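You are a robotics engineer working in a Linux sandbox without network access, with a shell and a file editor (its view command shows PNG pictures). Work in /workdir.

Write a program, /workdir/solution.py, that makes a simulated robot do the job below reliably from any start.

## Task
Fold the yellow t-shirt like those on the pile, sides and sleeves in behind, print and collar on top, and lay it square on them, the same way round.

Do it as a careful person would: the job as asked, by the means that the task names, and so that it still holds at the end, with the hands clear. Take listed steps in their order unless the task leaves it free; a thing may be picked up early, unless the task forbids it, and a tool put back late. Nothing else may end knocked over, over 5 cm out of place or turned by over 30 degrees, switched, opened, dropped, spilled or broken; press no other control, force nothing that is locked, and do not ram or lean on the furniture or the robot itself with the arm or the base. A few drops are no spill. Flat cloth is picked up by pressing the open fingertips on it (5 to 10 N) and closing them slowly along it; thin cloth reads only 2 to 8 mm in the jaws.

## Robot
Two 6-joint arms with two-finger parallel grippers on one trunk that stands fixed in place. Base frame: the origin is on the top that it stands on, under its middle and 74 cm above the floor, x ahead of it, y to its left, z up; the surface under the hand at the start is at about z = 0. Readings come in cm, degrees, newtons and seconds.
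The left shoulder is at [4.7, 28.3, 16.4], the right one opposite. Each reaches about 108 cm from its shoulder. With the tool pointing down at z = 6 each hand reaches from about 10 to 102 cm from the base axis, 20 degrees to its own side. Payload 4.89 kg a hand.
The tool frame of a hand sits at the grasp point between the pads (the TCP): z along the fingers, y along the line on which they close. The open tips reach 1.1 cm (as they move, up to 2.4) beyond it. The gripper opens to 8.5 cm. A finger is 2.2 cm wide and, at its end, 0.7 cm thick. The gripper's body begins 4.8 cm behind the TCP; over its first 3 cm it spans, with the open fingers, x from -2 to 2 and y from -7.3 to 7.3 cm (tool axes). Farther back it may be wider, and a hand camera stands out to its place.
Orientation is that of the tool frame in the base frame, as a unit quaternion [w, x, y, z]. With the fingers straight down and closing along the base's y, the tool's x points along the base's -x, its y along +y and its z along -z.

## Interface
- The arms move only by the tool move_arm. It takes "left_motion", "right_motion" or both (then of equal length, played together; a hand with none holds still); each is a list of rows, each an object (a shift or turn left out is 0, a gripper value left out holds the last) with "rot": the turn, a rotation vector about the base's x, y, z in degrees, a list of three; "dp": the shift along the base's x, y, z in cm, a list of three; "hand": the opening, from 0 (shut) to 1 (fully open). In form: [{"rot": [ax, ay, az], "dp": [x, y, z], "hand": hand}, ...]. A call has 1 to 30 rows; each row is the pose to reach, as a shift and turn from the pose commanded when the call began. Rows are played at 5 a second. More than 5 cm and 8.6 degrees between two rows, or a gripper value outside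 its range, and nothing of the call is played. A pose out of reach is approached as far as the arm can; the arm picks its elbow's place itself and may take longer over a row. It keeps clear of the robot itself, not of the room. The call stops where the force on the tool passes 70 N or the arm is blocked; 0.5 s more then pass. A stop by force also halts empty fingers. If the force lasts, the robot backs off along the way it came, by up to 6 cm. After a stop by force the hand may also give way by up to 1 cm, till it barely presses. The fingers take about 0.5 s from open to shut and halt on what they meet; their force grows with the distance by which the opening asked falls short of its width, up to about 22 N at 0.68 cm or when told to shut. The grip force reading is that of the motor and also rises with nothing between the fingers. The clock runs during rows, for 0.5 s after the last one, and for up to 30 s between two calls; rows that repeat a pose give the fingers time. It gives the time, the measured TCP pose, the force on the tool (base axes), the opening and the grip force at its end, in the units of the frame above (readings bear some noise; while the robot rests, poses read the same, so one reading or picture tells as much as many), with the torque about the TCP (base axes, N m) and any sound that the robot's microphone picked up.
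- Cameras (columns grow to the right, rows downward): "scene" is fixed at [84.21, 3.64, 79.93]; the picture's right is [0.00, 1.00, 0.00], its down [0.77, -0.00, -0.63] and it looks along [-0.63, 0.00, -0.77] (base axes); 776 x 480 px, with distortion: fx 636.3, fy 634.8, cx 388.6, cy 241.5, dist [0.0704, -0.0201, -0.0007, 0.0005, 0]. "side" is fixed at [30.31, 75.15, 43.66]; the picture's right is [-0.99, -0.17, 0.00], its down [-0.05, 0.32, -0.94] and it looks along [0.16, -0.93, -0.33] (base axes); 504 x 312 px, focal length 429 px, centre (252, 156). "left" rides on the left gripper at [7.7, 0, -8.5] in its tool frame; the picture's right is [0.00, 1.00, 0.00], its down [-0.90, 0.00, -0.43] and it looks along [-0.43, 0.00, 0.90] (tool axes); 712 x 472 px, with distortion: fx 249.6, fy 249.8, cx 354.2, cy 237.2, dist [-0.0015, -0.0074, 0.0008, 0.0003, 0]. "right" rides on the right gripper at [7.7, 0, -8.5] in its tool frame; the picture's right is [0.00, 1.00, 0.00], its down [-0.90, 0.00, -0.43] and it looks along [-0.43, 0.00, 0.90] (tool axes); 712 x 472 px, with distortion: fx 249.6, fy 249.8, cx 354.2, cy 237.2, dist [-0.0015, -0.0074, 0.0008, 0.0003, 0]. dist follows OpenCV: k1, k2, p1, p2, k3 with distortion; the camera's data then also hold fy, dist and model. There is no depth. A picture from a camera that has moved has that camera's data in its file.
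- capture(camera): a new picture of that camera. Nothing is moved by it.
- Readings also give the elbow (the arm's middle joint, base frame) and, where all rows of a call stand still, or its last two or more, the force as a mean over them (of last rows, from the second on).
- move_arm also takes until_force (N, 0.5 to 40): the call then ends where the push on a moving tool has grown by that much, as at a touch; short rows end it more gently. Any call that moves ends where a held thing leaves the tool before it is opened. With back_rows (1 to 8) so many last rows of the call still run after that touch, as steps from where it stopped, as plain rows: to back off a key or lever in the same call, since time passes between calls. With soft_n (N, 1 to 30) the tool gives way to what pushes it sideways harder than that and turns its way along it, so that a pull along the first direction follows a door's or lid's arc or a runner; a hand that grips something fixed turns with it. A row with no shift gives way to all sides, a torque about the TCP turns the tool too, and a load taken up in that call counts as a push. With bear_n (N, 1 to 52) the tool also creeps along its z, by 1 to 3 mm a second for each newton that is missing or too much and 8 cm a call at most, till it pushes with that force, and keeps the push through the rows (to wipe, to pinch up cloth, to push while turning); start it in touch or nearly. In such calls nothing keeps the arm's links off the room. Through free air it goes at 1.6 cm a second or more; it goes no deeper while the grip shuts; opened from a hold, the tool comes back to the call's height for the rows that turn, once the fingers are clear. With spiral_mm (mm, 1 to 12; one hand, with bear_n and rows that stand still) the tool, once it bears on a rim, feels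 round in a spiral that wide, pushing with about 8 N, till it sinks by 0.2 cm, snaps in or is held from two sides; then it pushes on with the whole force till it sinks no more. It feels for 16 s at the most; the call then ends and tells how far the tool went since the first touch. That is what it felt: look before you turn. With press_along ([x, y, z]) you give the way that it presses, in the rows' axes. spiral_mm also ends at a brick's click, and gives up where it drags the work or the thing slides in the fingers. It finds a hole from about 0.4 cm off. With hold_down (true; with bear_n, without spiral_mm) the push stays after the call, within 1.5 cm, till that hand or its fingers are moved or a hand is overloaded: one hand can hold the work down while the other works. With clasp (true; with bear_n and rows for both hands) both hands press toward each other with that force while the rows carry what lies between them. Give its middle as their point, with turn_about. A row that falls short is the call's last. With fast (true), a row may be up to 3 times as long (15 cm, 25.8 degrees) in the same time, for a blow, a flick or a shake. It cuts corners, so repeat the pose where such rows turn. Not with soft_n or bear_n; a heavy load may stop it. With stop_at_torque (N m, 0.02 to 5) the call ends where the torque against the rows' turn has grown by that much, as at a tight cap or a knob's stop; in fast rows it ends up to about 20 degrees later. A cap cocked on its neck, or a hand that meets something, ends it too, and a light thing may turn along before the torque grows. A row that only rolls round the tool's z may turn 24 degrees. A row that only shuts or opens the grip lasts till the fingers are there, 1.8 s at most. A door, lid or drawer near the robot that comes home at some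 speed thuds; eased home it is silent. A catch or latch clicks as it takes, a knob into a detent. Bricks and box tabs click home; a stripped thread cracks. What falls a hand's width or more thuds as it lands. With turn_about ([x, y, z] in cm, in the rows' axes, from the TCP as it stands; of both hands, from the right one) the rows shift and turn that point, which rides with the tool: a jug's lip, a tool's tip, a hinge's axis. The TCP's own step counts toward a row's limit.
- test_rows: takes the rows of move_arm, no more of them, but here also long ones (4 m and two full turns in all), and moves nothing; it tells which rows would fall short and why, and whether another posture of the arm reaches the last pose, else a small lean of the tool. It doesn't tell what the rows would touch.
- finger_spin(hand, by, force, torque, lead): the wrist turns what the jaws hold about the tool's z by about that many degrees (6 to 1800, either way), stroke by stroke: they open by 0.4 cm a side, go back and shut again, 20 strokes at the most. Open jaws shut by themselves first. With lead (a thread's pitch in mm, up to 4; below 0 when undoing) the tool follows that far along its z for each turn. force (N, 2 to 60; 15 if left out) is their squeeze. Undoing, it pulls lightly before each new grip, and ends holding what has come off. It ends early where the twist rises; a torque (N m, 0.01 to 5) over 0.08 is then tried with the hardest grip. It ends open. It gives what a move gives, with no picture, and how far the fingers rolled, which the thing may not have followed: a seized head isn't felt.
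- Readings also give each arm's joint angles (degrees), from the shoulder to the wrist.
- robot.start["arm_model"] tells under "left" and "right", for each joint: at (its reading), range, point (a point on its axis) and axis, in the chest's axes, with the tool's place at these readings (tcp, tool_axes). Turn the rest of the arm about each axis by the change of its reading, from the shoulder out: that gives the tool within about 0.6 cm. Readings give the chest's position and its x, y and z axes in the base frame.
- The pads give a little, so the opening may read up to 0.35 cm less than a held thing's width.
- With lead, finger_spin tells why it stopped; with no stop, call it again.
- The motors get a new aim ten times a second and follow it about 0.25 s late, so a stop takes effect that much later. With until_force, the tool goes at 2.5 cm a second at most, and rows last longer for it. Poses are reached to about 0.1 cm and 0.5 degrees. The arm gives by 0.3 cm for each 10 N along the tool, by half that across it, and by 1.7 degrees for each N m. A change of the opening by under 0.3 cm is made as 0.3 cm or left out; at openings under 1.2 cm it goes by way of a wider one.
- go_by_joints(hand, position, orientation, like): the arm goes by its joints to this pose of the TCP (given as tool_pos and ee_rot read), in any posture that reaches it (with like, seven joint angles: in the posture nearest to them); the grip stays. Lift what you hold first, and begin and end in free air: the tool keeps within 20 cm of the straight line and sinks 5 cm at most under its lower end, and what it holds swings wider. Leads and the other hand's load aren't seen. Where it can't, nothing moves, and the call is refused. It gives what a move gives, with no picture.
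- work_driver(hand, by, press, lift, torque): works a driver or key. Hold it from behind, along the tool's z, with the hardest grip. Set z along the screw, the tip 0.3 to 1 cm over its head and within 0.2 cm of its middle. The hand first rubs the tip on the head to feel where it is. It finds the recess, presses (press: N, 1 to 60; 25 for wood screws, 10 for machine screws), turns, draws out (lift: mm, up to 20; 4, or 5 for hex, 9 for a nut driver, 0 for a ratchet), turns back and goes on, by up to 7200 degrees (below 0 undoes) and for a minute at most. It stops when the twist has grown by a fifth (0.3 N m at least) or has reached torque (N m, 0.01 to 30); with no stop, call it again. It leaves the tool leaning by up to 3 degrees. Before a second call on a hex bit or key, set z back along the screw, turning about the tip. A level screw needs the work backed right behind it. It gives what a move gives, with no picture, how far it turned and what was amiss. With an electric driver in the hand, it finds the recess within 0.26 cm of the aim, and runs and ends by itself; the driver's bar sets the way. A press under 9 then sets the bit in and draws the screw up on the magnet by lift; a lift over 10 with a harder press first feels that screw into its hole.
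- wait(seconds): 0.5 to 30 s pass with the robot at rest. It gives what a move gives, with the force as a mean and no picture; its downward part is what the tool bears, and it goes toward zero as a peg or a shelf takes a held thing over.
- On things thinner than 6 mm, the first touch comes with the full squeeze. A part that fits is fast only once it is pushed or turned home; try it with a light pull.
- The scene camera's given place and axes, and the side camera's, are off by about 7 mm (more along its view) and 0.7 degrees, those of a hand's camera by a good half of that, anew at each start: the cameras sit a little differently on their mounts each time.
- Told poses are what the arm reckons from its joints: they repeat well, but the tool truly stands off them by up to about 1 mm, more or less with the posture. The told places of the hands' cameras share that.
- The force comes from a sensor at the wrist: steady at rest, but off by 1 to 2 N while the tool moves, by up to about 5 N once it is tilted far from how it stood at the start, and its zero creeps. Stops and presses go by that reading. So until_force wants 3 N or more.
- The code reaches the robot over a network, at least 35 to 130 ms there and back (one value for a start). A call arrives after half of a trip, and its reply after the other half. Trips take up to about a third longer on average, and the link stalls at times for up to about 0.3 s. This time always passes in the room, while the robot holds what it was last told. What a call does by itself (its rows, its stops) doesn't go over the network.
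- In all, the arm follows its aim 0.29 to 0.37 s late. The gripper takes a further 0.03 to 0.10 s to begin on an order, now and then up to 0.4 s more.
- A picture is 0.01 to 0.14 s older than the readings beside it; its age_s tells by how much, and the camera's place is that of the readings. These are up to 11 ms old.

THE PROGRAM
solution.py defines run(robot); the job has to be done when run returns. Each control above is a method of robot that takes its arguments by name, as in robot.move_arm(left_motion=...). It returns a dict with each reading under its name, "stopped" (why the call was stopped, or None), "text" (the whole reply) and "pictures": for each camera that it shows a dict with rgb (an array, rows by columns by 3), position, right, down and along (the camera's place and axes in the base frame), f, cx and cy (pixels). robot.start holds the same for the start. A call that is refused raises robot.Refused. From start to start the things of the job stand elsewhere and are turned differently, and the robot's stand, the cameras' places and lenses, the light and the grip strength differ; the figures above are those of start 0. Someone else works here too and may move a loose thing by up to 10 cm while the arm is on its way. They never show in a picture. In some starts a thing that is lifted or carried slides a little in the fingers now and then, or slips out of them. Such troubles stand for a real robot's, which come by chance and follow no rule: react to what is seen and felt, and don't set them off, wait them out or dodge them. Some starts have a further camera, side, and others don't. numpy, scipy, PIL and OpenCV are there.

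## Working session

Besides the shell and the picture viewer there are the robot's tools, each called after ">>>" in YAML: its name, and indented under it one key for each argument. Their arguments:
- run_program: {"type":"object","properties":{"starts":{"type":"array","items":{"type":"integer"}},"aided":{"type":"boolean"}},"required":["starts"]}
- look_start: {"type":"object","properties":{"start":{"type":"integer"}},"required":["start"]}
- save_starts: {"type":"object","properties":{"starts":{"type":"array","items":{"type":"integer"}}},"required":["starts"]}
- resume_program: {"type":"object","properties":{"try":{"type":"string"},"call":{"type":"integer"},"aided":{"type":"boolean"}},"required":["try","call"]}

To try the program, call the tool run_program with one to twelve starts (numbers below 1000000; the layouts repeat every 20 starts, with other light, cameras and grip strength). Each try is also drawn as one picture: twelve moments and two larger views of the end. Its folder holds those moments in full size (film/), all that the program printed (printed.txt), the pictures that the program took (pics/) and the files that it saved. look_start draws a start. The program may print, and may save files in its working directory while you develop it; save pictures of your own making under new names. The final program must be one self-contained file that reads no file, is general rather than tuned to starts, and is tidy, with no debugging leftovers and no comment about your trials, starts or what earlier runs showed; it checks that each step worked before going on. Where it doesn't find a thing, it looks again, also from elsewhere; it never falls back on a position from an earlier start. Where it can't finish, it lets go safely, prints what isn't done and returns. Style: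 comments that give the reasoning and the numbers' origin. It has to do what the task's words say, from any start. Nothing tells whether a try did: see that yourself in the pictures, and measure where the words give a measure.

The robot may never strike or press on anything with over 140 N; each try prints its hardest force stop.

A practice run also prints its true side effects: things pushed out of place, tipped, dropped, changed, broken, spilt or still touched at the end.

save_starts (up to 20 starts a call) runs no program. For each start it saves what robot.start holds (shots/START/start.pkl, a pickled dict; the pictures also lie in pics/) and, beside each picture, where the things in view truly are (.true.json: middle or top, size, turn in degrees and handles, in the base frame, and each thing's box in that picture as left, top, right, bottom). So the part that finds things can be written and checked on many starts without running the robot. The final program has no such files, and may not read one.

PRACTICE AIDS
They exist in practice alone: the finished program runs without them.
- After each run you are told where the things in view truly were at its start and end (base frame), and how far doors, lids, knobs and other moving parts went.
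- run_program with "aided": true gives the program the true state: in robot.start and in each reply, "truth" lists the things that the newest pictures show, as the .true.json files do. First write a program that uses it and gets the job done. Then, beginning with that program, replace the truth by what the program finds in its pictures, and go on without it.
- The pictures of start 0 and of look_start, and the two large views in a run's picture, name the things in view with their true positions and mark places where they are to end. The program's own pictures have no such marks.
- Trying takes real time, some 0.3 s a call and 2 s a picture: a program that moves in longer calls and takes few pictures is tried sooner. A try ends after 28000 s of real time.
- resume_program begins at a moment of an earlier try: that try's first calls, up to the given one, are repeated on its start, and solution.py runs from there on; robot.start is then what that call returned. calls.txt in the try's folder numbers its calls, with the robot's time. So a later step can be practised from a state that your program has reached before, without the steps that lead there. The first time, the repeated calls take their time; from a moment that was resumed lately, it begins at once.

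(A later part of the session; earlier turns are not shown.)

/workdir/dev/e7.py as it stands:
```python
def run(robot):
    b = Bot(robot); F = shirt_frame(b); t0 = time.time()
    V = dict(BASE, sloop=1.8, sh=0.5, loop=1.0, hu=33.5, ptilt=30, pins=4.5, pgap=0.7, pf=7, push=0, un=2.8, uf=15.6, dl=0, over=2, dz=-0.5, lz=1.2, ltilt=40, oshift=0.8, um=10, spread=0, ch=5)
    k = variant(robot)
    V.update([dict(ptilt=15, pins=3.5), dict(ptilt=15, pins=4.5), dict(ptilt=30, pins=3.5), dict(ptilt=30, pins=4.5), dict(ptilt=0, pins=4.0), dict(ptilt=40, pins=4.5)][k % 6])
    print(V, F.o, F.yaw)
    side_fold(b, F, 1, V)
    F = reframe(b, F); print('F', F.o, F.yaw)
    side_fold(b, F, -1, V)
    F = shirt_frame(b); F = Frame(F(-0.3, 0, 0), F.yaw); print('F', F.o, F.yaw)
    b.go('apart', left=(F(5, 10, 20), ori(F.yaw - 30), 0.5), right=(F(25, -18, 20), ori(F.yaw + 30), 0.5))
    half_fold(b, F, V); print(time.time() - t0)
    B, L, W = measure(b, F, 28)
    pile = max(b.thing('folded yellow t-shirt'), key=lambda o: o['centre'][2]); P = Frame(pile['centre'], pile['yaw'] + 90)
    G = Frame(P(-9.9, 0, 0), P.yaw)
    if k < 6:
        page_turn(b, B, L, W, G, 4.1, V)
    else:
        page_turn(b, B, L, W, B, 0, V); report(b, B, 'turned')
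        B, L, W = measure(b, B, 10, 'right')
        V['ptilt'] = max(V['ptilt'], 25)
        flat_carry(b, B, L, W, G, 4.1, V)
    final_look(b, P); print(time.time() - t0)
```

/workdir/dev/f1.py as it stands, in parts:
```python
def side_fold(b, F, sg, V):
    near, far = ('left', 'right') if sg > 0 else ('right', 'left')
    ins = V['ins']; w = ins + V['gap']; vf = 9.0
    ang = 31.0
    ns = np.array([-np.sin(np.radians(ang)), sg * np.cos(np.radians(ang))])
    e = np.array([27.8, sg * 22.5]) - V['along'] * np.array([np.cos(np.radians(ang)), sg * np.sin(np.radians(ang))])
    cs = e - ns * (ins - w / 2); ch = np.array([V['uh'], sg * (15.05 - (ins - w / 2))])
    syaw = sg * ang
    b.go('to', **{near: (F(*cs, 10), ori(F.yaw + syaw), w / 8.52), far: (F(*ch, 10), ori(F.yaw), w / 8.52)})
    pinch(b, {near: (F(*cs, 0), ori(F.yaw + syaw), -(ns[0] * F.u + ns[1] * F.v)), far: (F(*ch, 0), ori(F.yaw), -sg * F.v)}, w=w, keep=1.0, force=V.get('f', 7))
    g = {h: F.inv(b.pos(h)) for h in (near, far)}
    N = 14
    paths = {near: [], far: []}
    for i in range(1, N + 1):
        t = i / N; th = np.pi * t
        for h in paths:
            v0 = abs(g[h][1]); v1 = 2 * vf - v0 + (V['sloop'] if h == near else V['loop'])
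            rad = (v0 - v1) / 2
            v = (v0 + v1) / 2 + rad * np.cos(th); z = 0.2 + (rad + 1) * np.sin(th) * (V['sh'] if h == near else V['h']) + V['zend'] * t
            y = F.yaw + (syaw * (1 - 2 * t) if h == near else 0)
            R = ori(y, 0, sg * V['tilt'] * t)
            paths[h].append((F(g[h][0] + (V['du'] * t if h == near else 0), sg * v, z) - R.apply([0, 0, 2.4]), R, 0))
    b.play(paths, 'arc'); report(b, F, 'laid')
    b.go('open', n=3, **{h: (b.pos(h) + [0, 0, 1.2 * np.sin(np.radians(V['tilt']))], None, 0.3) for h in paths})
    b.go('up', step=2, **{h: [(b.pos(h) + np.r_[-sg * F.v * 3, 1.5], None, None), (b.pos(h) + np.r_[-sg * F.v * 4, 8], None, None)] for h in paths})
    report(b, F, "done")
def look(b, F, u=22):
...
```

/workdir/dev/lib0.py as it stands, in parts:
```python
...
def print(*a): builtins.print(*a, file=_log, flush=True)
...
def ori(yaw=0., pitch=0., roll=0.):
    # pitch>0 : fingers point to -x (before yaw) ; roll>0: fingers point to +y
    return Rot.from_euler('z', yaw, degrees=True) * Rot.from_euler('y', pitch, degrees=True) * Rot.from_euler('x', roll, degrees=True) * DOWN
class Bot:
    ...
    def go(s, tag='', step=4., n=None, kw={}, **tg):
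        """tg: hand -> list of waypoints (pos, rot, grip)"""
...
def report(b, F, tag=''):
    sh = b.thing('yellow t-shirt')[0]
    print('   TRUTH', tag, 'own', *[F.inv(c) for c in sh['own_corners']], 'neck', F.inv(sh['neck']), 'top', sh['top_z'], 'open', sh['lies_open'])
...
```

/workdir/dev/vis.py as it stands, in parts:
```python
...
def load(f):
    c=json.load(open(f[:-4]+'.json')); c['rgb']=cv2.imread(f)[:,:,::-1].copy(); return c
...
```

>>> run_program:
  starts: [0,20,40,60,80,100,120,140,160,180,200,220]
  aided: true

```text
start 0: the program crashed; ended at 18 s after 10 calls; force stops 0; side effects: none; picture: runs/011_start0/film.png
truly, at the start (base frame, cm): yellow t-shirt middle [39.6, 5.7, 0.2], its own corners (two of the hem, then the upper outer ends) [[22.8, -13.4, 0.2], [16.3, 16.0, 0.3], [44.5, 30.4, 0.3], [54.4, -14.6, 0.3]], the middle of its top edge [57.2, 9.6, 0.2], 100% lying open; folded yellow t-shirt middle [42.8, -33.2, 3.0], turned -118.0 degrees; folded yellow t-shirt middle [42.5, -34.0, 1.0], turned -121.0 degrees; silk primula pot middle [74.0, 52.8, 6.5], turned -90.0 degrees
truly, at the end (base frame, cm): yellow t-shirt middle [39.7, 3.8, 0.4], its own corners (two of the hem, then the upper outer ends) [[22.4, -12.9, 0.2], [19.0, 7.2, 1.8], [49.4, 4.7, 1.3], [54.1, -14.1, 0.3]], the middle of its top edge [56.6, 10.1, 0.2], 82% lying open; folded yellow t-shirt middle [42.8, -33.2, 3.0], turned -118.0 degrees; folded yellow t-shirt middle [42.5, -34.0, 1.0], turned -121.0 degrees
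Traceback (most recent call last):
  File "solution.py", line 253, in run
    side_fold(b, F, -1, V)
    ~~~~~~~~~^^^^^^^^^^^^^
  File "solution.py", line 112, in side_fold
    pinch(b, {near: (F(*cs, 0), ori(F.yaw + syaw), -(ns[0] * F.u + ns[1] * F.v)), far: (F(*ch, 0), ori(F.yaw), -sg * F.v)}, w=w, keep=1.0, force=V.get('f', 7))
    ~~~~~^^^^^^^^^^^^^^^^^^^^^^^^^^^^^^^^^^^^^^^^^^^^^^^^^^^^^^^^^^^^^^^^^^^^^^^^^^^^^^^^^^^^^^^^^^^^^^^^^^^^^^^^^^^^^^^^^^^^^^^^^^^^^^^^^^^^^^^^^^^^^^^^^^^^^^
  File "solution.py", line 94, in pinch
    b.play({h: [(np.r_[c[:2], 2.55], r, None)] * 4 for h, (c, r, d) in grips.items()}, 'bear', bear_n=force)
    ~~~~~~^^^^^^^^^^^^^^^^^^^^^^^^^^^^^^^^^^^^^^^^^^^^^^^^^^^^^^^^^^^^^^^^^^^^^^^^^^^^^^^^^^^^^^^^^^^^^^^^^^
  File "solution.py", line 37, in play
    s.upd(s.r.move_arm(**args, **kw))
          ~~~~~~~~~~~~^^^^^^^^^^^^^^
Refused: row 1 steps farther than a row can; nothing moved

start 20: the program crashed; ended at 18 s after 10 calls; force stops 0; side effects: none; picture: runs/011_start20/film.png
truly, at the start (base frame, cm): yellow t-shirt middle [39.6, 5.7, 0.2], its own corners (two of the hem, then the upper outer ends) [[22.8, -13.4, 0.2], [16.3, 16.0, 0.3], [44.5, 30.4, 0.3], [54.4, -14.6, 0.3]], the middle of its top edge [57.2, 9.6, 0.2], 100% lying open; folded yellow t-shirt middle [42.8, -33.2, 3.0], turned -118.0 degrees; silk primula pot middle [74.0, 52.8, 6.5], turned -90.0 degrees; folded yellow t-shirt middle [42.5, -34.0, 1.0], turned -121.0 degrees
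truly, at the end (base frame, cm): yellow t-shirt middle [39.6, 3.7, 0.4], its own corners (two of the hem, then the upper outer ends) [[22.4, -13.0, 0.2], [18.7, 6.1, 1.4], [49.3, 5.0, 1.1], [54.1, -14.1, 0.3]], the middle of its top edge [56.5, 9.9, 0.2], 82% lying open; folded yellow t-shirt middle [42.8, -33.2, 3.0], turned -118.0 degrees; folded yellow t-shirt middle [42.5, -34.0, 1.0], turned -121.0 degrees
Traceback (most recent call last):
  File "solution.py", line 253, in run
    side_fold(b, F, -1, V)
    ~~~~~~~~~^^^^^^^^^^^^^
  File "solution.py", line 112, in side_fold
    pinch(b, {near: (F(*cs, 0), ori(F.yaw + syaw), -(ns[0] * F.u + ns[1] * F.v)), far: (F(*ch, 0), ori(F.yaw), -sg * F.v)}, w=w, keep=1.0, force=V.get('f', 7))
    ~~~~~^^^^^^^^^^^^^^^^^^^^^^^^^^^^^^^^^^^^^^^^^^^^^^^^^^^^^^^^^^^^^^^^^^^^^^^^^^^^^^^^^^^^^^^^^^^^^^^^^^^^^^^^^^^^^^^^^^^^^^^^^^^^^^^^^^^^^^^^^^^^^^^^^^^^^^
  File "solution.py", line 94, in pinch
    b.play({h: [(np.r_[c[:2], 2.55], r, None)] * 4 for h, (c, r, d) in grips.items()}, 'bear', bear_n=force)
    ~~~~~~^^^^^^^^^^^^^^^^^^^^^^^^^^^^^^^^^^^^^^^^^^^^^^^^^^^^^^^^^^^^^^^^^^^^^^^^^^^^^^^^^^^^^^^^^^^^^^^^^^
  File "solution.py", line 37, in play
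    s.upd(s.r.move_arm(**args, **kw))
          ~~~~~~~~~~~~^^^^^^^^^^^^^^
Refused: row 1 steps farther than a row can; nothing moved

start 40: the program crashed; ended at 18 s after 10 calls; force stops 0; side effects: none; picture: runs/011_start40/film.png
truly, at the start (base frame, cm): yellow t-shirt middle [39.6, 5.7, 0.2], its own corners (two of the hem, then the upper outer ends) [[22.8, -13.4, 0.2], [16.3, 16.0, 0.3], [44.5, 30.4, 0.3], [54.4, -14.6, 0.3]], the middle of its top edge [57.2, 9.6, 0.2], 100% lying open; folded yellow t-shirt middle [42.8, -33.2, 3.0], turned -118.0 degrees; folded yellow t-shirt middle [42.5, -34.0, 1.0], turned -121.0 degrees; silk primula pot middle [74.0, 52.8, 6.5], turned -90.0 degrees
truly, at the end (base frame, cm): yellow t-shirt middle [39.7, 3.9, 0.4], its own corners (two of the hem, then the upper outer ends) [[22.5, -12.8, 0.2], [18.6, 7.2, 1.1], [49.5, 4.7, 1.2], [54.2, -14.0, 0.2]], the middle of its top edge [56.8, 10.2, 0.2], 83% lying open; folded yellow t-shirt middle [42.8, -33.2, 3.0], turned -118.0 degrees; folded yellow t-shirt middle [42.5, -34.0, 1.0], turned -121.0 degrees
Traceback (most recent call last):
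  File "solution.py", line 253, in run
    side_fold(b, F, -1, V)
    ~~~~~~~~~^^^^^^^^^^^^^
  File "solution.py", line 112, in side_fold
    pinch(b, {near: (F(*cs, 0), ori(F.yaw + syaw), -(ns[0] * F.u + ns[1] * F.v)), far: (F(*ch, 0), ori(F.yaw), -sg * F.v)}, w=w, keep=1.0, force=V.get('f', 7))
    ~~~~~^^^^^^^^^^^^^^^^^^^^^^^^^^^^^^^^^^^^^^^^^^^^^^^^^^^^^^^^^^^^^^^^^^^^^^^^^^^^^^^^^^^^^^^^^^^^^^^^^^^^^^^^^^^^^^^^^^^^^^^^^^^^^^^^^^^^^^^^^^^^^^^^^^^^^^
  File "solution.py", line 94, in pinch
    b.play({h: [(np.r_[c[:2], 2.55], r, None)] * 4 for h, (c, r, d) in grips.items()}, 'bear', bear_n=force)
    ~~~~~~^^^^^^^^^^^^^^^^^^^^^^^^^^^^^^^^^^^^^^^^^^^^^^^^^^^^^^^^^^^^^^^^^^^^^^^^^^^^^^^^^^^^^^^^^^^^^^^^^^
  File "solution.py", line 37, in play
    s.upd(s.r.move_arm(**args, **kw))
          ~~~~~~~~~~~~^^^^^^^^^^^^^^
Refused: row 1 steps farther than a row can; nothing moved

start 60: the program crashed; ended at 18 s after 10 calls; force stops 0; side effects: none; picture: runs/011_start60/film.png
truly, at the start (base frame, cm): yellow t-shirt middle [39.6, 5.7, 0.2], its own corners (two of the hem, then the upper outer ends) [[22.8, -13.4, 0.2], [16.3, 16.0, 0.3], [44.5, 30.4, 0.3], [54.4, -14.6, 0.3]], the middle of its top edge [57.2, 9.6, 0.2], 100% lying open; folded yellow t-shirt middle [42.8, -33.2, 3.0], turned -118.0 degrees; folded yellow t-shirt middle [42.5, -34.0, 1.0], turned -121.0 degrees; silk primula pot middle [74.0, 52.8, 6.5], turned -90.0 degrees
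truly, at the end (base frame, cm): yellow t-shirt middle [39.7, 3.8, 0.4], its own corners (two of the hem, then the upper outer ends) [[22.5, -13.0, 0.2], [18.7, 6.3, 1.4], [49.4, 4.7, 1.3], [54.1, -14.1, 0.3]], the middle of its top edge [56.7, 10.1, 0.2], 83% lying open; folded yellow t-shirt middle [42.8, -33.2, 3.0], turned -118.0 degrees; folded yellow t-shirt middle [42.5, -34.0, 1.0], turned -121.0 degrees
Traceback (most recent call last):
  File "solution.py", line 253, in run
    side_fold(b, F, -1, V)
    ~~~~~~~~~^^^^^^^^^^^^^
  File "solution.py", line 112, in side_fold
    pinch(b, {near: (F(*cs, 0), ori(F.yaw + syaw), -(ns[0] * F.u + ns[1] * F.v)), far: (F(*ch, 0), ori(F.yaw), -sg * F.v)}, w=w, keep=1.0, force=V.get('f', 7))
    ~~~~~^^^^^^^^^^^^^^^^^^^^^^^^^^^^^^^^^^^^^^^^^^^^^^^^^^^^^^^^^^^^^^^^^^^^^^^^^^^^^^^^^^^^^^^^^^^^^^^^^^^^^^^^^^^^^^^^^^^^^^^^^^^^^^^^^^^^^^^^^^^^^^^^^^^^^^
  File "solution.py", line 94, in pinch
    b.play({h: [(np.r_[c[:2], 2.55], r, None)] * 4 for h, (c, r, d) in grips.items()}, 'bear', bear_n=force)
    ~~~~~~^^^^^^^^^^^^^^^^^^^^^^^^^^^^^^^^^^^^^^^^^^^^^^^^^^^^^^^^^^^^^^^^^^^^^^^^^^^^^^^^^^^^^^^^^^^^^^^^^^
  File "solution.py", line 37, in play
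    s.upd(s.r.move_arm(**args, **kw))
          ~~~~~~~~~~~~^^^^^^^^^^^^^^
Refused: row 1 steps farther than a row can; nothing moved

start 80: the program crashed; ended at 20 s after 10 calls; force stops 0; side effects: none; picture: runs/011_start80/film.png
truly, at the start (base frame, cm): yellow t-shirt middle [39.6, 5.7, 0.2], its own corners (two of the hem, then the upper outer ends) [[22.8, -13.4, 0.2], [16.3, 16.0, 0.3], [44.5, 30.4, 0.3], [54.4, -14.6, 0.3]], the middle of its top edge [57.2, 9.6, 0.2], 100% lying open; silk primula pot middle [74.0, 52.8, 6.5], turned -90.0 degrees; folded yellow t-shirt middle [42.8, -33.2, 3.0], turned -118.0 degrees; folded yellow t-shirt middle [42.5, -34.0, 1.0], turned -121.0 degrees
truly, at the end (base frame, cm): yellow t-shirt middle [39.7, 3.8, 0.4], its own corners (two of the hem, then the upper outer ends) [[22.4, -12.9, 0.2], [18.6, 6.4, 1.6], [49.5, 4.9, 1.2], [54.1, -14.1, 0.2]], the middle of its top edge [56.7, 10.1, 0.2], 83% lying open; folded yellow t-shirt middle [42.8, -33.2, 3.0], turned -118.0 degrees; folded yellow t-shirt middle [42.5, -34.0, 1.0], turned -121.0 degrees
Traceback (most recent call last):
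  File "solution.py", line 253, in run
    side_fold(b, F, -1, V)
    ~~~~~~~~~^^^^^^^^^^^^^
  File "solution.py", line 112, in side_fold
    pinch(b, {near: (F(*cs, 0), ori(F.yaw + syaw), -(ns[0] * F.u + ns[1] * F.v)), far: (F(*ch, 0), ori(F.yaw), -sg * F.v)}, w=w, keep=1.0, force=V.get('f', 7))
    ~~~~~^^^^^^^^^^^^^^^^^^^^^^^^^^^^^^^^^^^^^^^^^^^^^^^^^^^^^^^^^^^^^^^^^^^^^^^^^^^^^^^^^^^^^^^^^^^^^^^^^^^^^^^^^^^^^^^^^^^^^^^^^^^^^^^^^^^^^^^^^^^^^^^^^^^^^^
  File "solution.py", line 94, in pinch
    b.play({h: [(np.r_[c[:2], 2.55], r, None)] * 4 for h, (c, r, d) in grips.items()}, 'bear', bear_n=force)
    ~~~~~~^^^^^^^^^^^^^^^^^^^^^^^^^^^^^^^^^^^^^^^^^^^^^^^^^^^^^^^^^^^^^^^^^^^^^^^^^^^^^^^^^^^^^^^^^^^^^^^^^^
  File "solution.py", line 37, in play
    s.upd(s.r.move_arm(**args, **kw))
          ~~~~~~~~~~~~^^^^^^^^^^^^^^
Refused: row 1 steps farther than a row can; nothing moved

start 100: the program crashed; ended at 18 s after 10 calls; force stops 0; side effects: none; picture: runs/011_start100/film.png
truly, at the start (base frame, cm): yellow t-shirt middle [39.6, 5.7, 0.2], its own corners (two of the hem, then the upper outer ends) [[22.8, -13.4, 0.2], [16.3, 16.0, 0.3], [44.5, 30.4, 0.3], [54.4, -14.6, 0.3]], the middle of its top edge [57.2, 9.6, 0.2], 100% lying open; folded yellow t-shirt middle [42.8, -33.2, 3.0], turned -118.0 degrees; silk primula pot middle [74.0, 52.8, 6.5], turned -90.0 degrees; folded yellow t-shirt middle [42.5, -34.0, 1.0], turned -121.0 degrees
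truly, at the end (base frame, cm): yellow t-shirt middle [39.6, 3.8, 0.4], its own corners (two of the hem, then the upper outer ends) [[22.4, -12.9, 0.2], [18.7, 6.3, 1.4], [49.6, 5.0, 1.2], [54.0, -14.1, 0.2]], the middle of its top edge [56.6, 10.1, 0.2], 82% lying open; folded yellow t-shirt middle [42.8, -33.2, 3.0], turned -118.0 degrees; folded yellow t-shirt middle [42.5, -34.0, 1.0], turned -121.0 degrees
Traceback (most recent call last):
  File "solution.py", line 253, in run
    side_fold(b, F, -1, V)
    ~~~~~~~~~^^^^^^^^^^^^^
  File "solution.py", line 112, in side_fold
    pinch(b, {near: (F(*cs, 0), ori(F.yaw + syaw), -(ns[0] * F.u + ns[1] * F.v)), far: (F(*ch, 0), ori(F.yaw), -sg * F.v)}, w=w, keep=1.0, force=V.get('f', 7))
    ~~~~~^^^^^^^^^^^^^^^^^^^^^^^^^^^^^^^^^^^^^^^^^^^^^^^^^^^^^^^^^^^^^^^^^^^^^^^^^^^^^^^^^^^^^^^^^^^^^^^^^^^^^^^^^^^^^^^^^^^^^^^^^^^^^^^^^^^^^^^^^^^^^^^^^^^^^^
  File "solution.py", line 94, in pinch
    b.play({h: [(np.r_[c[:2], 2.55], r, None)] * 4 for h, (c, r, d) in grips.items()}, 'bear', bear_n=force)
    ~~~~~~^^^^^^^^^^^^^^^^^^^^^^^^^^^^^^^^^^^^^^^^^^^^^^^^^^^^^^^^^^^^^^^^^^^^^^^^^^^^^^^^^^^^^^^^^^^^^^^^^^
  File "solution.py", line 37, in play
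    s.upd(s.r.move_arm(**args, **kw))
          ~~~~~~~~~~~~^^^^^^^^^^^^^^
Refused: row 1 steps farther than a row can; nothing moved

start 120: the program crashed; ended at 18 s after 10 calls; force stops 0; side effects: none; picture: runs/011_start120/film.png
truly, at the start (base frame, cm): yellow t-shirt middle [39.6, 5.7, 0.2], its own corners (two of the hem, then the upper outer ends) [[22.8, -13.4, 0.2], [16.3, 16.0, 0.3], [44.5, 30.4, 0.3], [54.4, -14.6, 0.3]], the middle of its top edge [57.2, 9.6, 0.2], 100% lying open; folded yellow t-shirt middle [42.8, -33.2, 3.0], turned -118.0 degrees; folded yellow t-shirt middle [42.5, -34.0, 1.0], turned -121.0 degrees; silk primula pot middle [74.0, 52.8, 6.5], turned -90.0 degrees
truly, at the end (base frame, cm): yellow t-shirt middle [39.6, 3.7, 0.4], its own corners (two of the hem, then the upper outer ends) [[22.3, -12.9, 0.2], [18.7, 6.1, 1.4], [49.5, 4.7, 1.1], [54.0, -14.2, 0.2]], the middle of its top edge [56.6, 10.0, 0.2], 82% lying open; folded yellow t-shirt middle [42.8, -33.2, 3.0], turned -118.0 degrees; folded yellow t-shirt middle [42.5, -34.0, 1.0], turned -121.0 degrees
Traceback (most recent call last):
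  File "solution.py", line 253, in run
    side_fold(b, F, -1, V)
    ~~~~~~~~~^^^^^^^^^^^^^
  File "solution.py", line 112, in side_fold
    pinch(b, {near: (F(*cs, 0), ori(F.yaw + syaw), -(ns[0] * F.u + ns[1] * F.v)), far: (F(*ch, 0), ori(F.yaw), -sg * F.v)}, w=w, keep=1.0, force=V.get('f', 7))
    ~~~~~^^^^^^^^^^^^^^^^^^^^^^^^^^^^^^^^^^^^^^^^^^^^^^^^^^^^^^^^^^^^^^^^^^^^^^^^^^^^^^^^^^^^^^^^^^^^^^^^^^^^^^^^^^^^^^^^^^^^^^^^^^^^^^^^^^^^^^^^^^^^^^^^^^^^^^
  File "solution.py", line 94, in pinch
    b.play({h: [(np.r_[c[:2], 2.55], r, None)] * 4 for h, (c, r, d) in grips.items()}, 'bear', bear_n=force)
    ~~~~~~^^^^^^^^^^^^^^^^^^^^^^^^^^^^^^^^^^^^^^^^^^^^^^^^^^^^^^^^^^^^^^^^^^^^^^^^^^^^^^^^^^^^^^^^^^^^^^^^^^
  File "solution.py", line 37, in play
    s.upd(s.r.move_arm(**args, **kw))
          ~~~~~~~~~~~~^^^^^^^^^^^^^^
Refused: row 1 steps farther than a row can; nothing moved

start 140: the program crashed; ended at 19 s after 10 calls; force stops 0; side effects: none; picture: runs/011_start140/film.png
truly, at the start (base frame, cm): yellow t-shirt middle [39.6, 5.7, 0.2], its own corners (two of the hem, then the upper outer ends) [[22.8, -13.4, 0.2], [16.3, 16.0, 0.3], [44.5, 30.4, 0.3], [54.4, -14.6, 0.3]], the middle of its top edge [57.2, 9.6, 0.2], 100% lying open; folded yellow t-shirt middle [42.8, -33.2, 3.0], turned -118.0 degrees; folded yellow t-shirt middle [42.5, -34.0, 1.0], turned -121.0 degrees; silk primula pot middle [74.0, 52.8, 6.5], turned -90.0 degrees
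truly, at the end (base frame, cm): yellow t-shirt middle [39.6, 3.7, 0.4], its own corners (two of the hem, then the upper outer ends) [[22.4, -12.9, 0.2], [18.5, 5.6, 1.6], [49.5, 4.6, 1.2], [54.0, -14.1, 0.3]], the middle of its top edge [56.6, 9.9, 0.2], 82% lying open; folded yellow t-shirt middle [42.8, -33.2, 3.0], turned -118.0 degrees; folded yellow t-shirt middle [42.5, -34.0, 1.0], turned -121.0 degrees
Traceback (most recent call last):
  File "solution.py", line 253, in run
    side_fold(b, F, -1, V)
    ~~~~~~~~~^^^^^^^^^^^^^
  File "solution.py", line 112, in side_fold
    pinch(b, {near: (F(*cs, 0), ori(F.yaw + syaw), -(ns[0] * F.u + ns[1] * F.v)), far: (F(*ch, 0), ori(F.yaw), -sg * F.v)}, w=w, keep=1.0, force=V.get('f', 7))
    ~~~~~^^^^^^^^^^^^^^^^^^^^^^^^^^^^^^^^^^^^^^^^^^^^^^^^^^^^^^^^^^^^^^^^^^^^^^^^^^^^^^^^^^^^^^^^^^^^^^^^^^^^^^^^^^^^^^^^^^^^^^^^^^^^^^^^^^^^^^^^^^^^^^^^^^^^^^
  File "solution.py", line 94, in pinch
    b.play({h: [(np.r_[c[:2], 2.55], r, None)] * 4 for h, (c, r, d) in grips.items()}, 'bear', bear_n=force)
    ~~~~~~^^^^^^^^^^^^^^^^^^^^^^^^^^^^^^^^^^^^^^^^^^^^^^^^^^^^^^^^^^^^^^^^^^^^^^^^^^^^^^^^^^^^^^^^^^^^^^^^^^
  File "solution.py", line 37, in play
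    s.upd(s.r.move_arm(**args, **kw))
          ~~~~~~~~~~~~^^^^^^^^^^^^^^
Refused: row 1 steps farther than a row can; nothing moved

start 160: the program crashed; ended at 18 s after 10 calls; force stops 0; side effects: none; picture: runs/011_start160/film.png
truly, at the start (base frame, cm): yellow t-shirt middle [39.6, 5.7, 0.2], its own corners (two of the hem, then the upper outer ends) [[22.8, -13.4, 0.2], [16.3, 16.0, 0.3], [44.5, 30.4, 0.3], [54.4, -14.6, 0.3]], the middle of its top edge [57.2, 9.6, 0.2], 100% lying open; folded yellow t-shirt middle [42.8, -33.2, 3.0], turned -118.0 degrees; folded yellow t-shirt middle [42.5, -34.0, 1.0], turned -121.0 degrees; silk primula pot middle [74.0, 52.8, 6.5], turned -90.0 degrees
truly, at the end (base frame, cm): yellow t-shirt middle [39.6, 3.6, 0.4], its own corners (two of the hem, then the upper outer ends) [[22.4, -13.1, 0.2], [18.7, 6.2, 1.5], [49.5, 4.7, 1.1], [54.0, -14.2, 0.2]], the middle of its top edge [56.5, 10.0, 0.2], 82% lying open; folded yellow t-shirt middle [42.8, -33.2, 3.0], turned -118.0 degrees; folded yellow t-shirt middle [42.5, -34.0, 1.0], turned -121.0 degrees
Traceback (most recent call last):
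  File "solution.py", line 253, in run
    side_fold(b, F, -1, V)
    ~~~~~~~~~^^^^^^^^^^^^^
  File "solution.py", line 112, in side_fold
    pinch(b, {near: (F(*cs, 0), ori(F.yaw + syaw), -(ns[0] * F.u + ns[1] * F.v)), far: (F(*ch, 0), ori(F.yaw), -sg * F.v)}, w=w, keep=1.0, force=V.get('f', 7))
    ~~~~~^^^^^^^^^^^^^^^^^^^^^^^^^^^^^^^^^^^^^^^^^^^^^^^^^^^^^^^^^^^^^^^^^^^^^^^^^^^^^^^^^^^^^^^^^^^^^^^^^^^^^^^^^^^^^^^^^^^^^^^^^^^^^^^^^^^^^^^^^^^^^^^^^^^^^^
  File "solution.py", line 94, in pinch
    b.play({h: [(np.r_[c[:2], 2.55], r, None)] * 4 for h, (c, r, d) in grips.items()}, 'bear', bear_n=force)
    ~~~~~~^^^^^^^^^^^^^^^^^^^^^^^^^^^^^^^^^^^^^^^^^^^^^^^^^^^^^^^^^^^^^^^^^^^^^^^^^^^^^^^^^^^^^^^^^^^^^^^^^^
  File "solution.py", line 37, in play
    s.upd(s.r.move_arm(**args, **kw))
          ~~~~~~~~~~~~^^^^^^^^^^^^^^
Refused: row 1 steps farther than a row can; nothing moved

start 180: the program crashed; ended at 18 s after 10 calls; force stops 0; side effects: none; picture: runs/011_start180/film.png
truly, at the start (base frame, cm): yellow t-shirt middle [39.6, 5.7, 0.2], its own corners (two of the hem, then the upper outer ends) [[22.8, -13.4, 0.2], [16.3, 16.0, 0.3], [44.5, 30.4, 0.3], [54.4, -14.6, 0.3]], the middle of its top edge [57.2, 9.6, 0.2], 100% lying open; folded yellow t-shirt middle [42.8, -33.2, 3.0], turned -118.0 degrees; folded yellow t-shirt middle [42.5, -34.0, 1.0], turned -121.0 degrees; silk primula pot middle [74.0, 52.8, 6.5], turned -90.0 degrees
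truly, at the end (base frame, cm): yellow t-shirt middle [39.7, 3.8, 0.4], its own corners (two of the hem, then the upper outer ends) [[22.6, -13.0, 0.2], [18.6, 6.3, 1.6], [49.4, 5.2, 1.5], [54.2, -14.1, 0.2]], the middle of its top edge [56.7, 10.2, 0.2], 83% lying open; folded yellow t-shirt middle [42.8, -33.2, 3.0], turned -118.0 degrees; folded yellow t-shirt middle [42.5, -34.0, 1.0], turned -121.0 degrees
Traceback (most recent call last):
  File "solution.py", line 253, in run
    side_fold(b, F, -1, V)
    ~~~~~~~~~^^^^^^^^^^^^^
  File "solution.py", line 112, in side_fold
    pinch(b, {near: (F(*cs, 0), ori(F.yaw + syaw), -(ns[0] * F.u + ns[1] * F.v)), far: (F(*ch, 0), ori(F.yaw), -sg * F.v)}, w=w, keep=1.0, force=V.get('f', 7))
    ~~~~~^^^^^^^^^^^^^^^^^^^^^^^^^^^^^^^^^^^^^^^^^^^^^^^^^^^^^^^^^^^^^^^^^^^^^^^^^^^^^^^^^^^^^^^^^^^^^^^^^^^^^^^^^^^^^^^^^^^^^^^^^^^^^^^^^^^^^^^^^^^^^^^^^^^^^^
  File "solution.py", line 94, in pinch
    b.play({h: [(np.r_[c[:2], 2.55], r, None)] * 4 for h, (c, r, d) in grips.items()}, 'bear', bear_n=force)
    ~~~~~~^^^^^^^^^^^^^^^^^^^^^^^^^^^^^^^^^^^^^^^^^^^^^^^^^^^^^^^^^^^^^^^^^^^^^^^^^^^^^^^^^^^^^^^^^^^^^^^^^^
  File "solution.py", line 37, in play
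    s.upd(s.r.move_arm(**args, **kw))
          ~~~~~~~~~~~~^^^^^^^^^^^^^^
Refused: row 1 steps farther than a row can; nothing moved

start 200: the program crashed; ended at 19 s after 10 calls; force stops 0; side effects: none; picture: runs/011_start200/film.png
truly, at the start (base frame, cm): yellow t-shirt middle [39.6, 5.7, 0.2], its own corners (two of the hem, then the upper outer ends) [[22.8, -13.4, 0.2], [16.3, 16.0, 0.3], [44.5, 30.4, 0.3], [54.4, -14.6, 0.3]], the middle of its top edge [57.2, 9.6, 0.2], 100% lying open; silk primula pot middle [74.0, 52.8, 6.5], turned -90.0 degrees; folded yellow t-shirt middle [42.8, -33.2, 3.0], turned -118.0 degrees; folded yellow t-shirt middle [42.5, -34.0, 1.0], turned -121.0 degrees
truly, at the end (base frame, cm): yellow t-shirt middle [39.6, 3.8, 0.4], its own corners (two of the hem, then the upper outer ends) [[22.4, -12.8, 0.2], [18.7, 6.3, 1.5], [49.2, 5.3, 1.3], [54.0, -14.1, 0.2]], the middle of its top edge [56.7, 10.1, 0.2], 83% lying open; folded yellow t-shirt middle [42.8, -33.2, 3.0], turned -118.0 degrees; folded yellow t-shirt middle [42.5, -34.0, 1.0], turned -121.0 degrees
Traceback (most recent call last):
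  File "solution.py", line 253, in run
    side_fold(b, F, -1, V)
    ~~~~~~~~~^^^^^^^^^^^^^
  File "solution.py", line 112, in side_fold
    pinch(b, {near: (F(*cs, 0), ori(F.yaw + syaw), -(ns[0] * F.u + ns[1] * F.v)), far: (F(*ch, 0), ori(F.yaw), -sg * F.v)}, w=w, keep=1.0, force=V.get('f', 7))
    ~~~~~^^^^^^^^^^^^^^^^^^^^^^^^^^^^^^^^^^^^^^^^^^^^^^^^^^^^^^^^^^^^^^^^^^^^^^^^^^^^^^^^^^^^^^^^^^^^^^^^^^^^^^^^^^^^^^^^^^^^^^^^^^^^^^^^^^^^^^^^^^^^^^^^^^^^^^
  File "solution.py", line 94, in pinch
    b.play({h: [(np.r_[c[:2], 2.55], r, None)] * 4 for h, (c, r, d) in grips.items()}, 'bear', bear_n=force)
    ~~~~~~^^^^^^^^^^^^^^^^^^^^^^^^^^^^^^^^^^^^^^^^^^^^^^^^^^^^^^^^^^^^^^^^^^^^^^^^^^^^^^^^^^^^^^^^^^^^^^^^^^
  File "solution.py", line 37, in play
    s.upd(s.r.move_arm(**args, **kw))
          ~~~~~~~~~~~~^^^^^^^^^^^^^^
Refused: row 1 steps farther than a row can; nothing moved

start 220: the program crashed; ended at 18 s after 10 calls; force stops 0; side effects: none; picture: runs/011_start220/film.png
truly, at the start (base frame, cm): yellow t-shirt middle [39.6, 5.7, 0.2], its own corners (two of the hem, then the upper outer ends) [[22.8, -13.4, 0.2], [16.3, 16.0, 0.3], [44.5, 30.4, 0.3], [54.4, -14.6, 0.3]], the middle of its top edge [57.2, 9.6, 0.2], 100% lying open; silk primula pot middle [74.0, 52.8, 6.5], turned -90.0 degrees; folded yellow t-shirt middle [42.8, -33.2, 3.0], turned -118.0 degrees; folded yellow t-shirt middle [42.5, -34.0, 1.0], turned -121.0 degrees
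truly, at the end (base frame, cm): yellow t-shirt middle [39.7, 3.7, 0.4], its own corners (two of the hem, then the upper outer ends) [[22.6, -13.1, 0.2], [18.8, 6.1, 1.4], [49.4, 4.9, 1.4], [54.2, -14.1, 0.3]], the middle of its top edge [56.6, 10.1, 0.2], 82% lying open; folded yellow t-shirt middle [42.8, -33.2, 3.0], turned -118.0 degrees; folded yellow t-shirt middle [42.5, -34.0, 1.0], turned -121.0 degrees
Traceback (most recent call last):
  File "solution.py", line 253, in run
    side_fold(b, F, -1, V)
    ~~~~~~~~~^^^^^^^^^^^^^
  File "solution.py", line 112, in side_fold
    pinch(b, {near: (F(*cs, 0), ori(F.yaw + syaw), -(ns[0] * F.u + ns[1] * F.v)), far: (F(*ch, 0), ori(F.yaw), -sg * F.v)}, w=w, keep=1.0, force=V.get('f', 7))
    ~~~~~^^^^^^^^^^^^^^^^^^^^^^^^^^^^^^^^^^^^^^^^^^^^^^^^^^^^^^^^^^^^^^^^^^^^^^^^^^^^^^^^^^^^^^^^^^^^^^^^^^^^^^^^^^^^^^^^^^^^^^^^^^^^^^^^^^^^^^^^^^^^^^^^^^^^^^
  File "solution.py", line 94, in pinch
    b.play({h: [(np.r_[c[:2], 2.55], r, None)] * 4 for h, (c, r, d) in grips.items()}, 'bear', bear_n=force)
    ~~~~~~^^^^^^^^^^^^^^^^^^^^^^^^^^^^^^^^^^^^^^^^^^^^^^^^^^^^^^^^^^^^^^^^^^^^^^^^^^^^^^^^^^^^^^^^^^^^^^^^^^
  File "solution.py", line 37, in play
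    s.upd(s.r.move_arm(**args, **kw))
          ~~~~~~~~~~~~^^^^^^^^^^^^^^
Refused: row 1 steps farther than a row can; nothing moved
```

```bash
cd /workdir; tail -4 runs/011_start0/log.txt | cut -c1-330; python - <<'E'
import pickle
s=pickle.load(open('/workdir/shots/0/start.pkl','rb'))
m=s['arm_model']
for h in ('left','right'):
    print(h, {k:v for k,v in m[h].items() if k!='joints'} if isinstance(m[h],dict) else type(m[h]))
    for j in m[h]['joints']: print('  ',j)
print([k for k in m])
E
```

```text
   TRUTH done own [ -0.27 -14.48   0.2 ] [0.73 5.88 1.8 ] [29.88 -3.11  1.3 ] [ 30.42 -22.48   0.3 ] neck [38.08  0.62  0.2 ] top 2.4 open 0.82
F [18.98  1.69] 12.595631840518452
[16.9] to stop=stopped in row 3 (left hand): the arm was blocked (arm near the other arm); the commanded pose is now the measured one | l [47.06  0.88 11.73] F[0.9 0.1 0.7] w2.84 g0.1 | r [23.46  1.57 11.61] F[ 0.4  1.5 -0.8] w2.87 g0.2
[18.1] over stop=None | l [44.12 -0.83 10.91] F[13.2 -0.1 -1. ] w2.84 g0.1 | r [27.52 -0.74 10.93] F[-12.1   1.7   0.8] w2.87 g0.2
left {'at': [5.53, 11.27, 0.0, 85.38, 96.66, 90.0, 5.52], 'range': [[-170.0, 170.0], [-95.0, 112.0], [0.0, 0.0], [2.0, 164.0], [-66.0, 273.0], [-170.0, 170.0], [-175.0, 175.0]], 'point': [[6.0, 42.0, 0.0], [4.67, 28.26, 0.0], [4.67, 28.26, 0.0], [14.2, 40.5, 41.68], [52.96, 36.75, 37.15], [51.73, 24.11, 37.15], [61.69, 23.15, 27.15]], 'axis': [[0.0, 0.0, -1.0], [0.0963, 0.9953, 0.0], [0.0, 0.0, 0.0], [0.0963, 0.9953, 0.0], [-0.0963, -0.9953, 0.0], [0.9953, -0.0963, 0.0003], [-0.0002, 0.0001, 1.0]], 'slides': [False, False, False, False, False, False, False], 'tcp': [61.69, 23.15, 12.94], 'tool_axes': [[-1.0, 0.0001, -0.0002], [0.0001, 1.0, -0.0001], [0.0002, -0.0001, -1.0]]}Traceback (most recent call last):
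  File "<stdin>", line 6, in <module>
KeyError: 'joints'
```

```bash
cd /workdir; python - <<'E'
s=open('/workdir/dev/f1.py').read()
s=s.replace("""    report(b, F, "done")""","""    b.go('apart', right=(F(20, -20, 18), ori(F.yaw), None), left=(F(20, 18, 18), ori(F.yaw), None))
    report(b, F, "done")""")
open('/workdir/dev/f1.py','w').write(s)
s=open('/workdir/dev/e7.py').read()
s=s.replace("def run(robot):","def main(robot):").replace("""    b.go('apart', left=(F(5, 10, 20), ori(F.yaw - 30), 0.5), right=(F(25, -18, 20), ori(F.yaw + 30), 0.5))\n""","")
open('/workdir/dev/e7.py','w').write(s)
open('/workdir/dev/lib0.py','a').write('''
def run(robot):
    import traceback
    try: main(robot)
    except Exception: print(traceback.format_exc())
''')
E
cat dev/lib0.py dev/f1.py dev/f3.py dev/e7.py > solution.py; python -m py_compile solution.py
```

```text
(no output)
```

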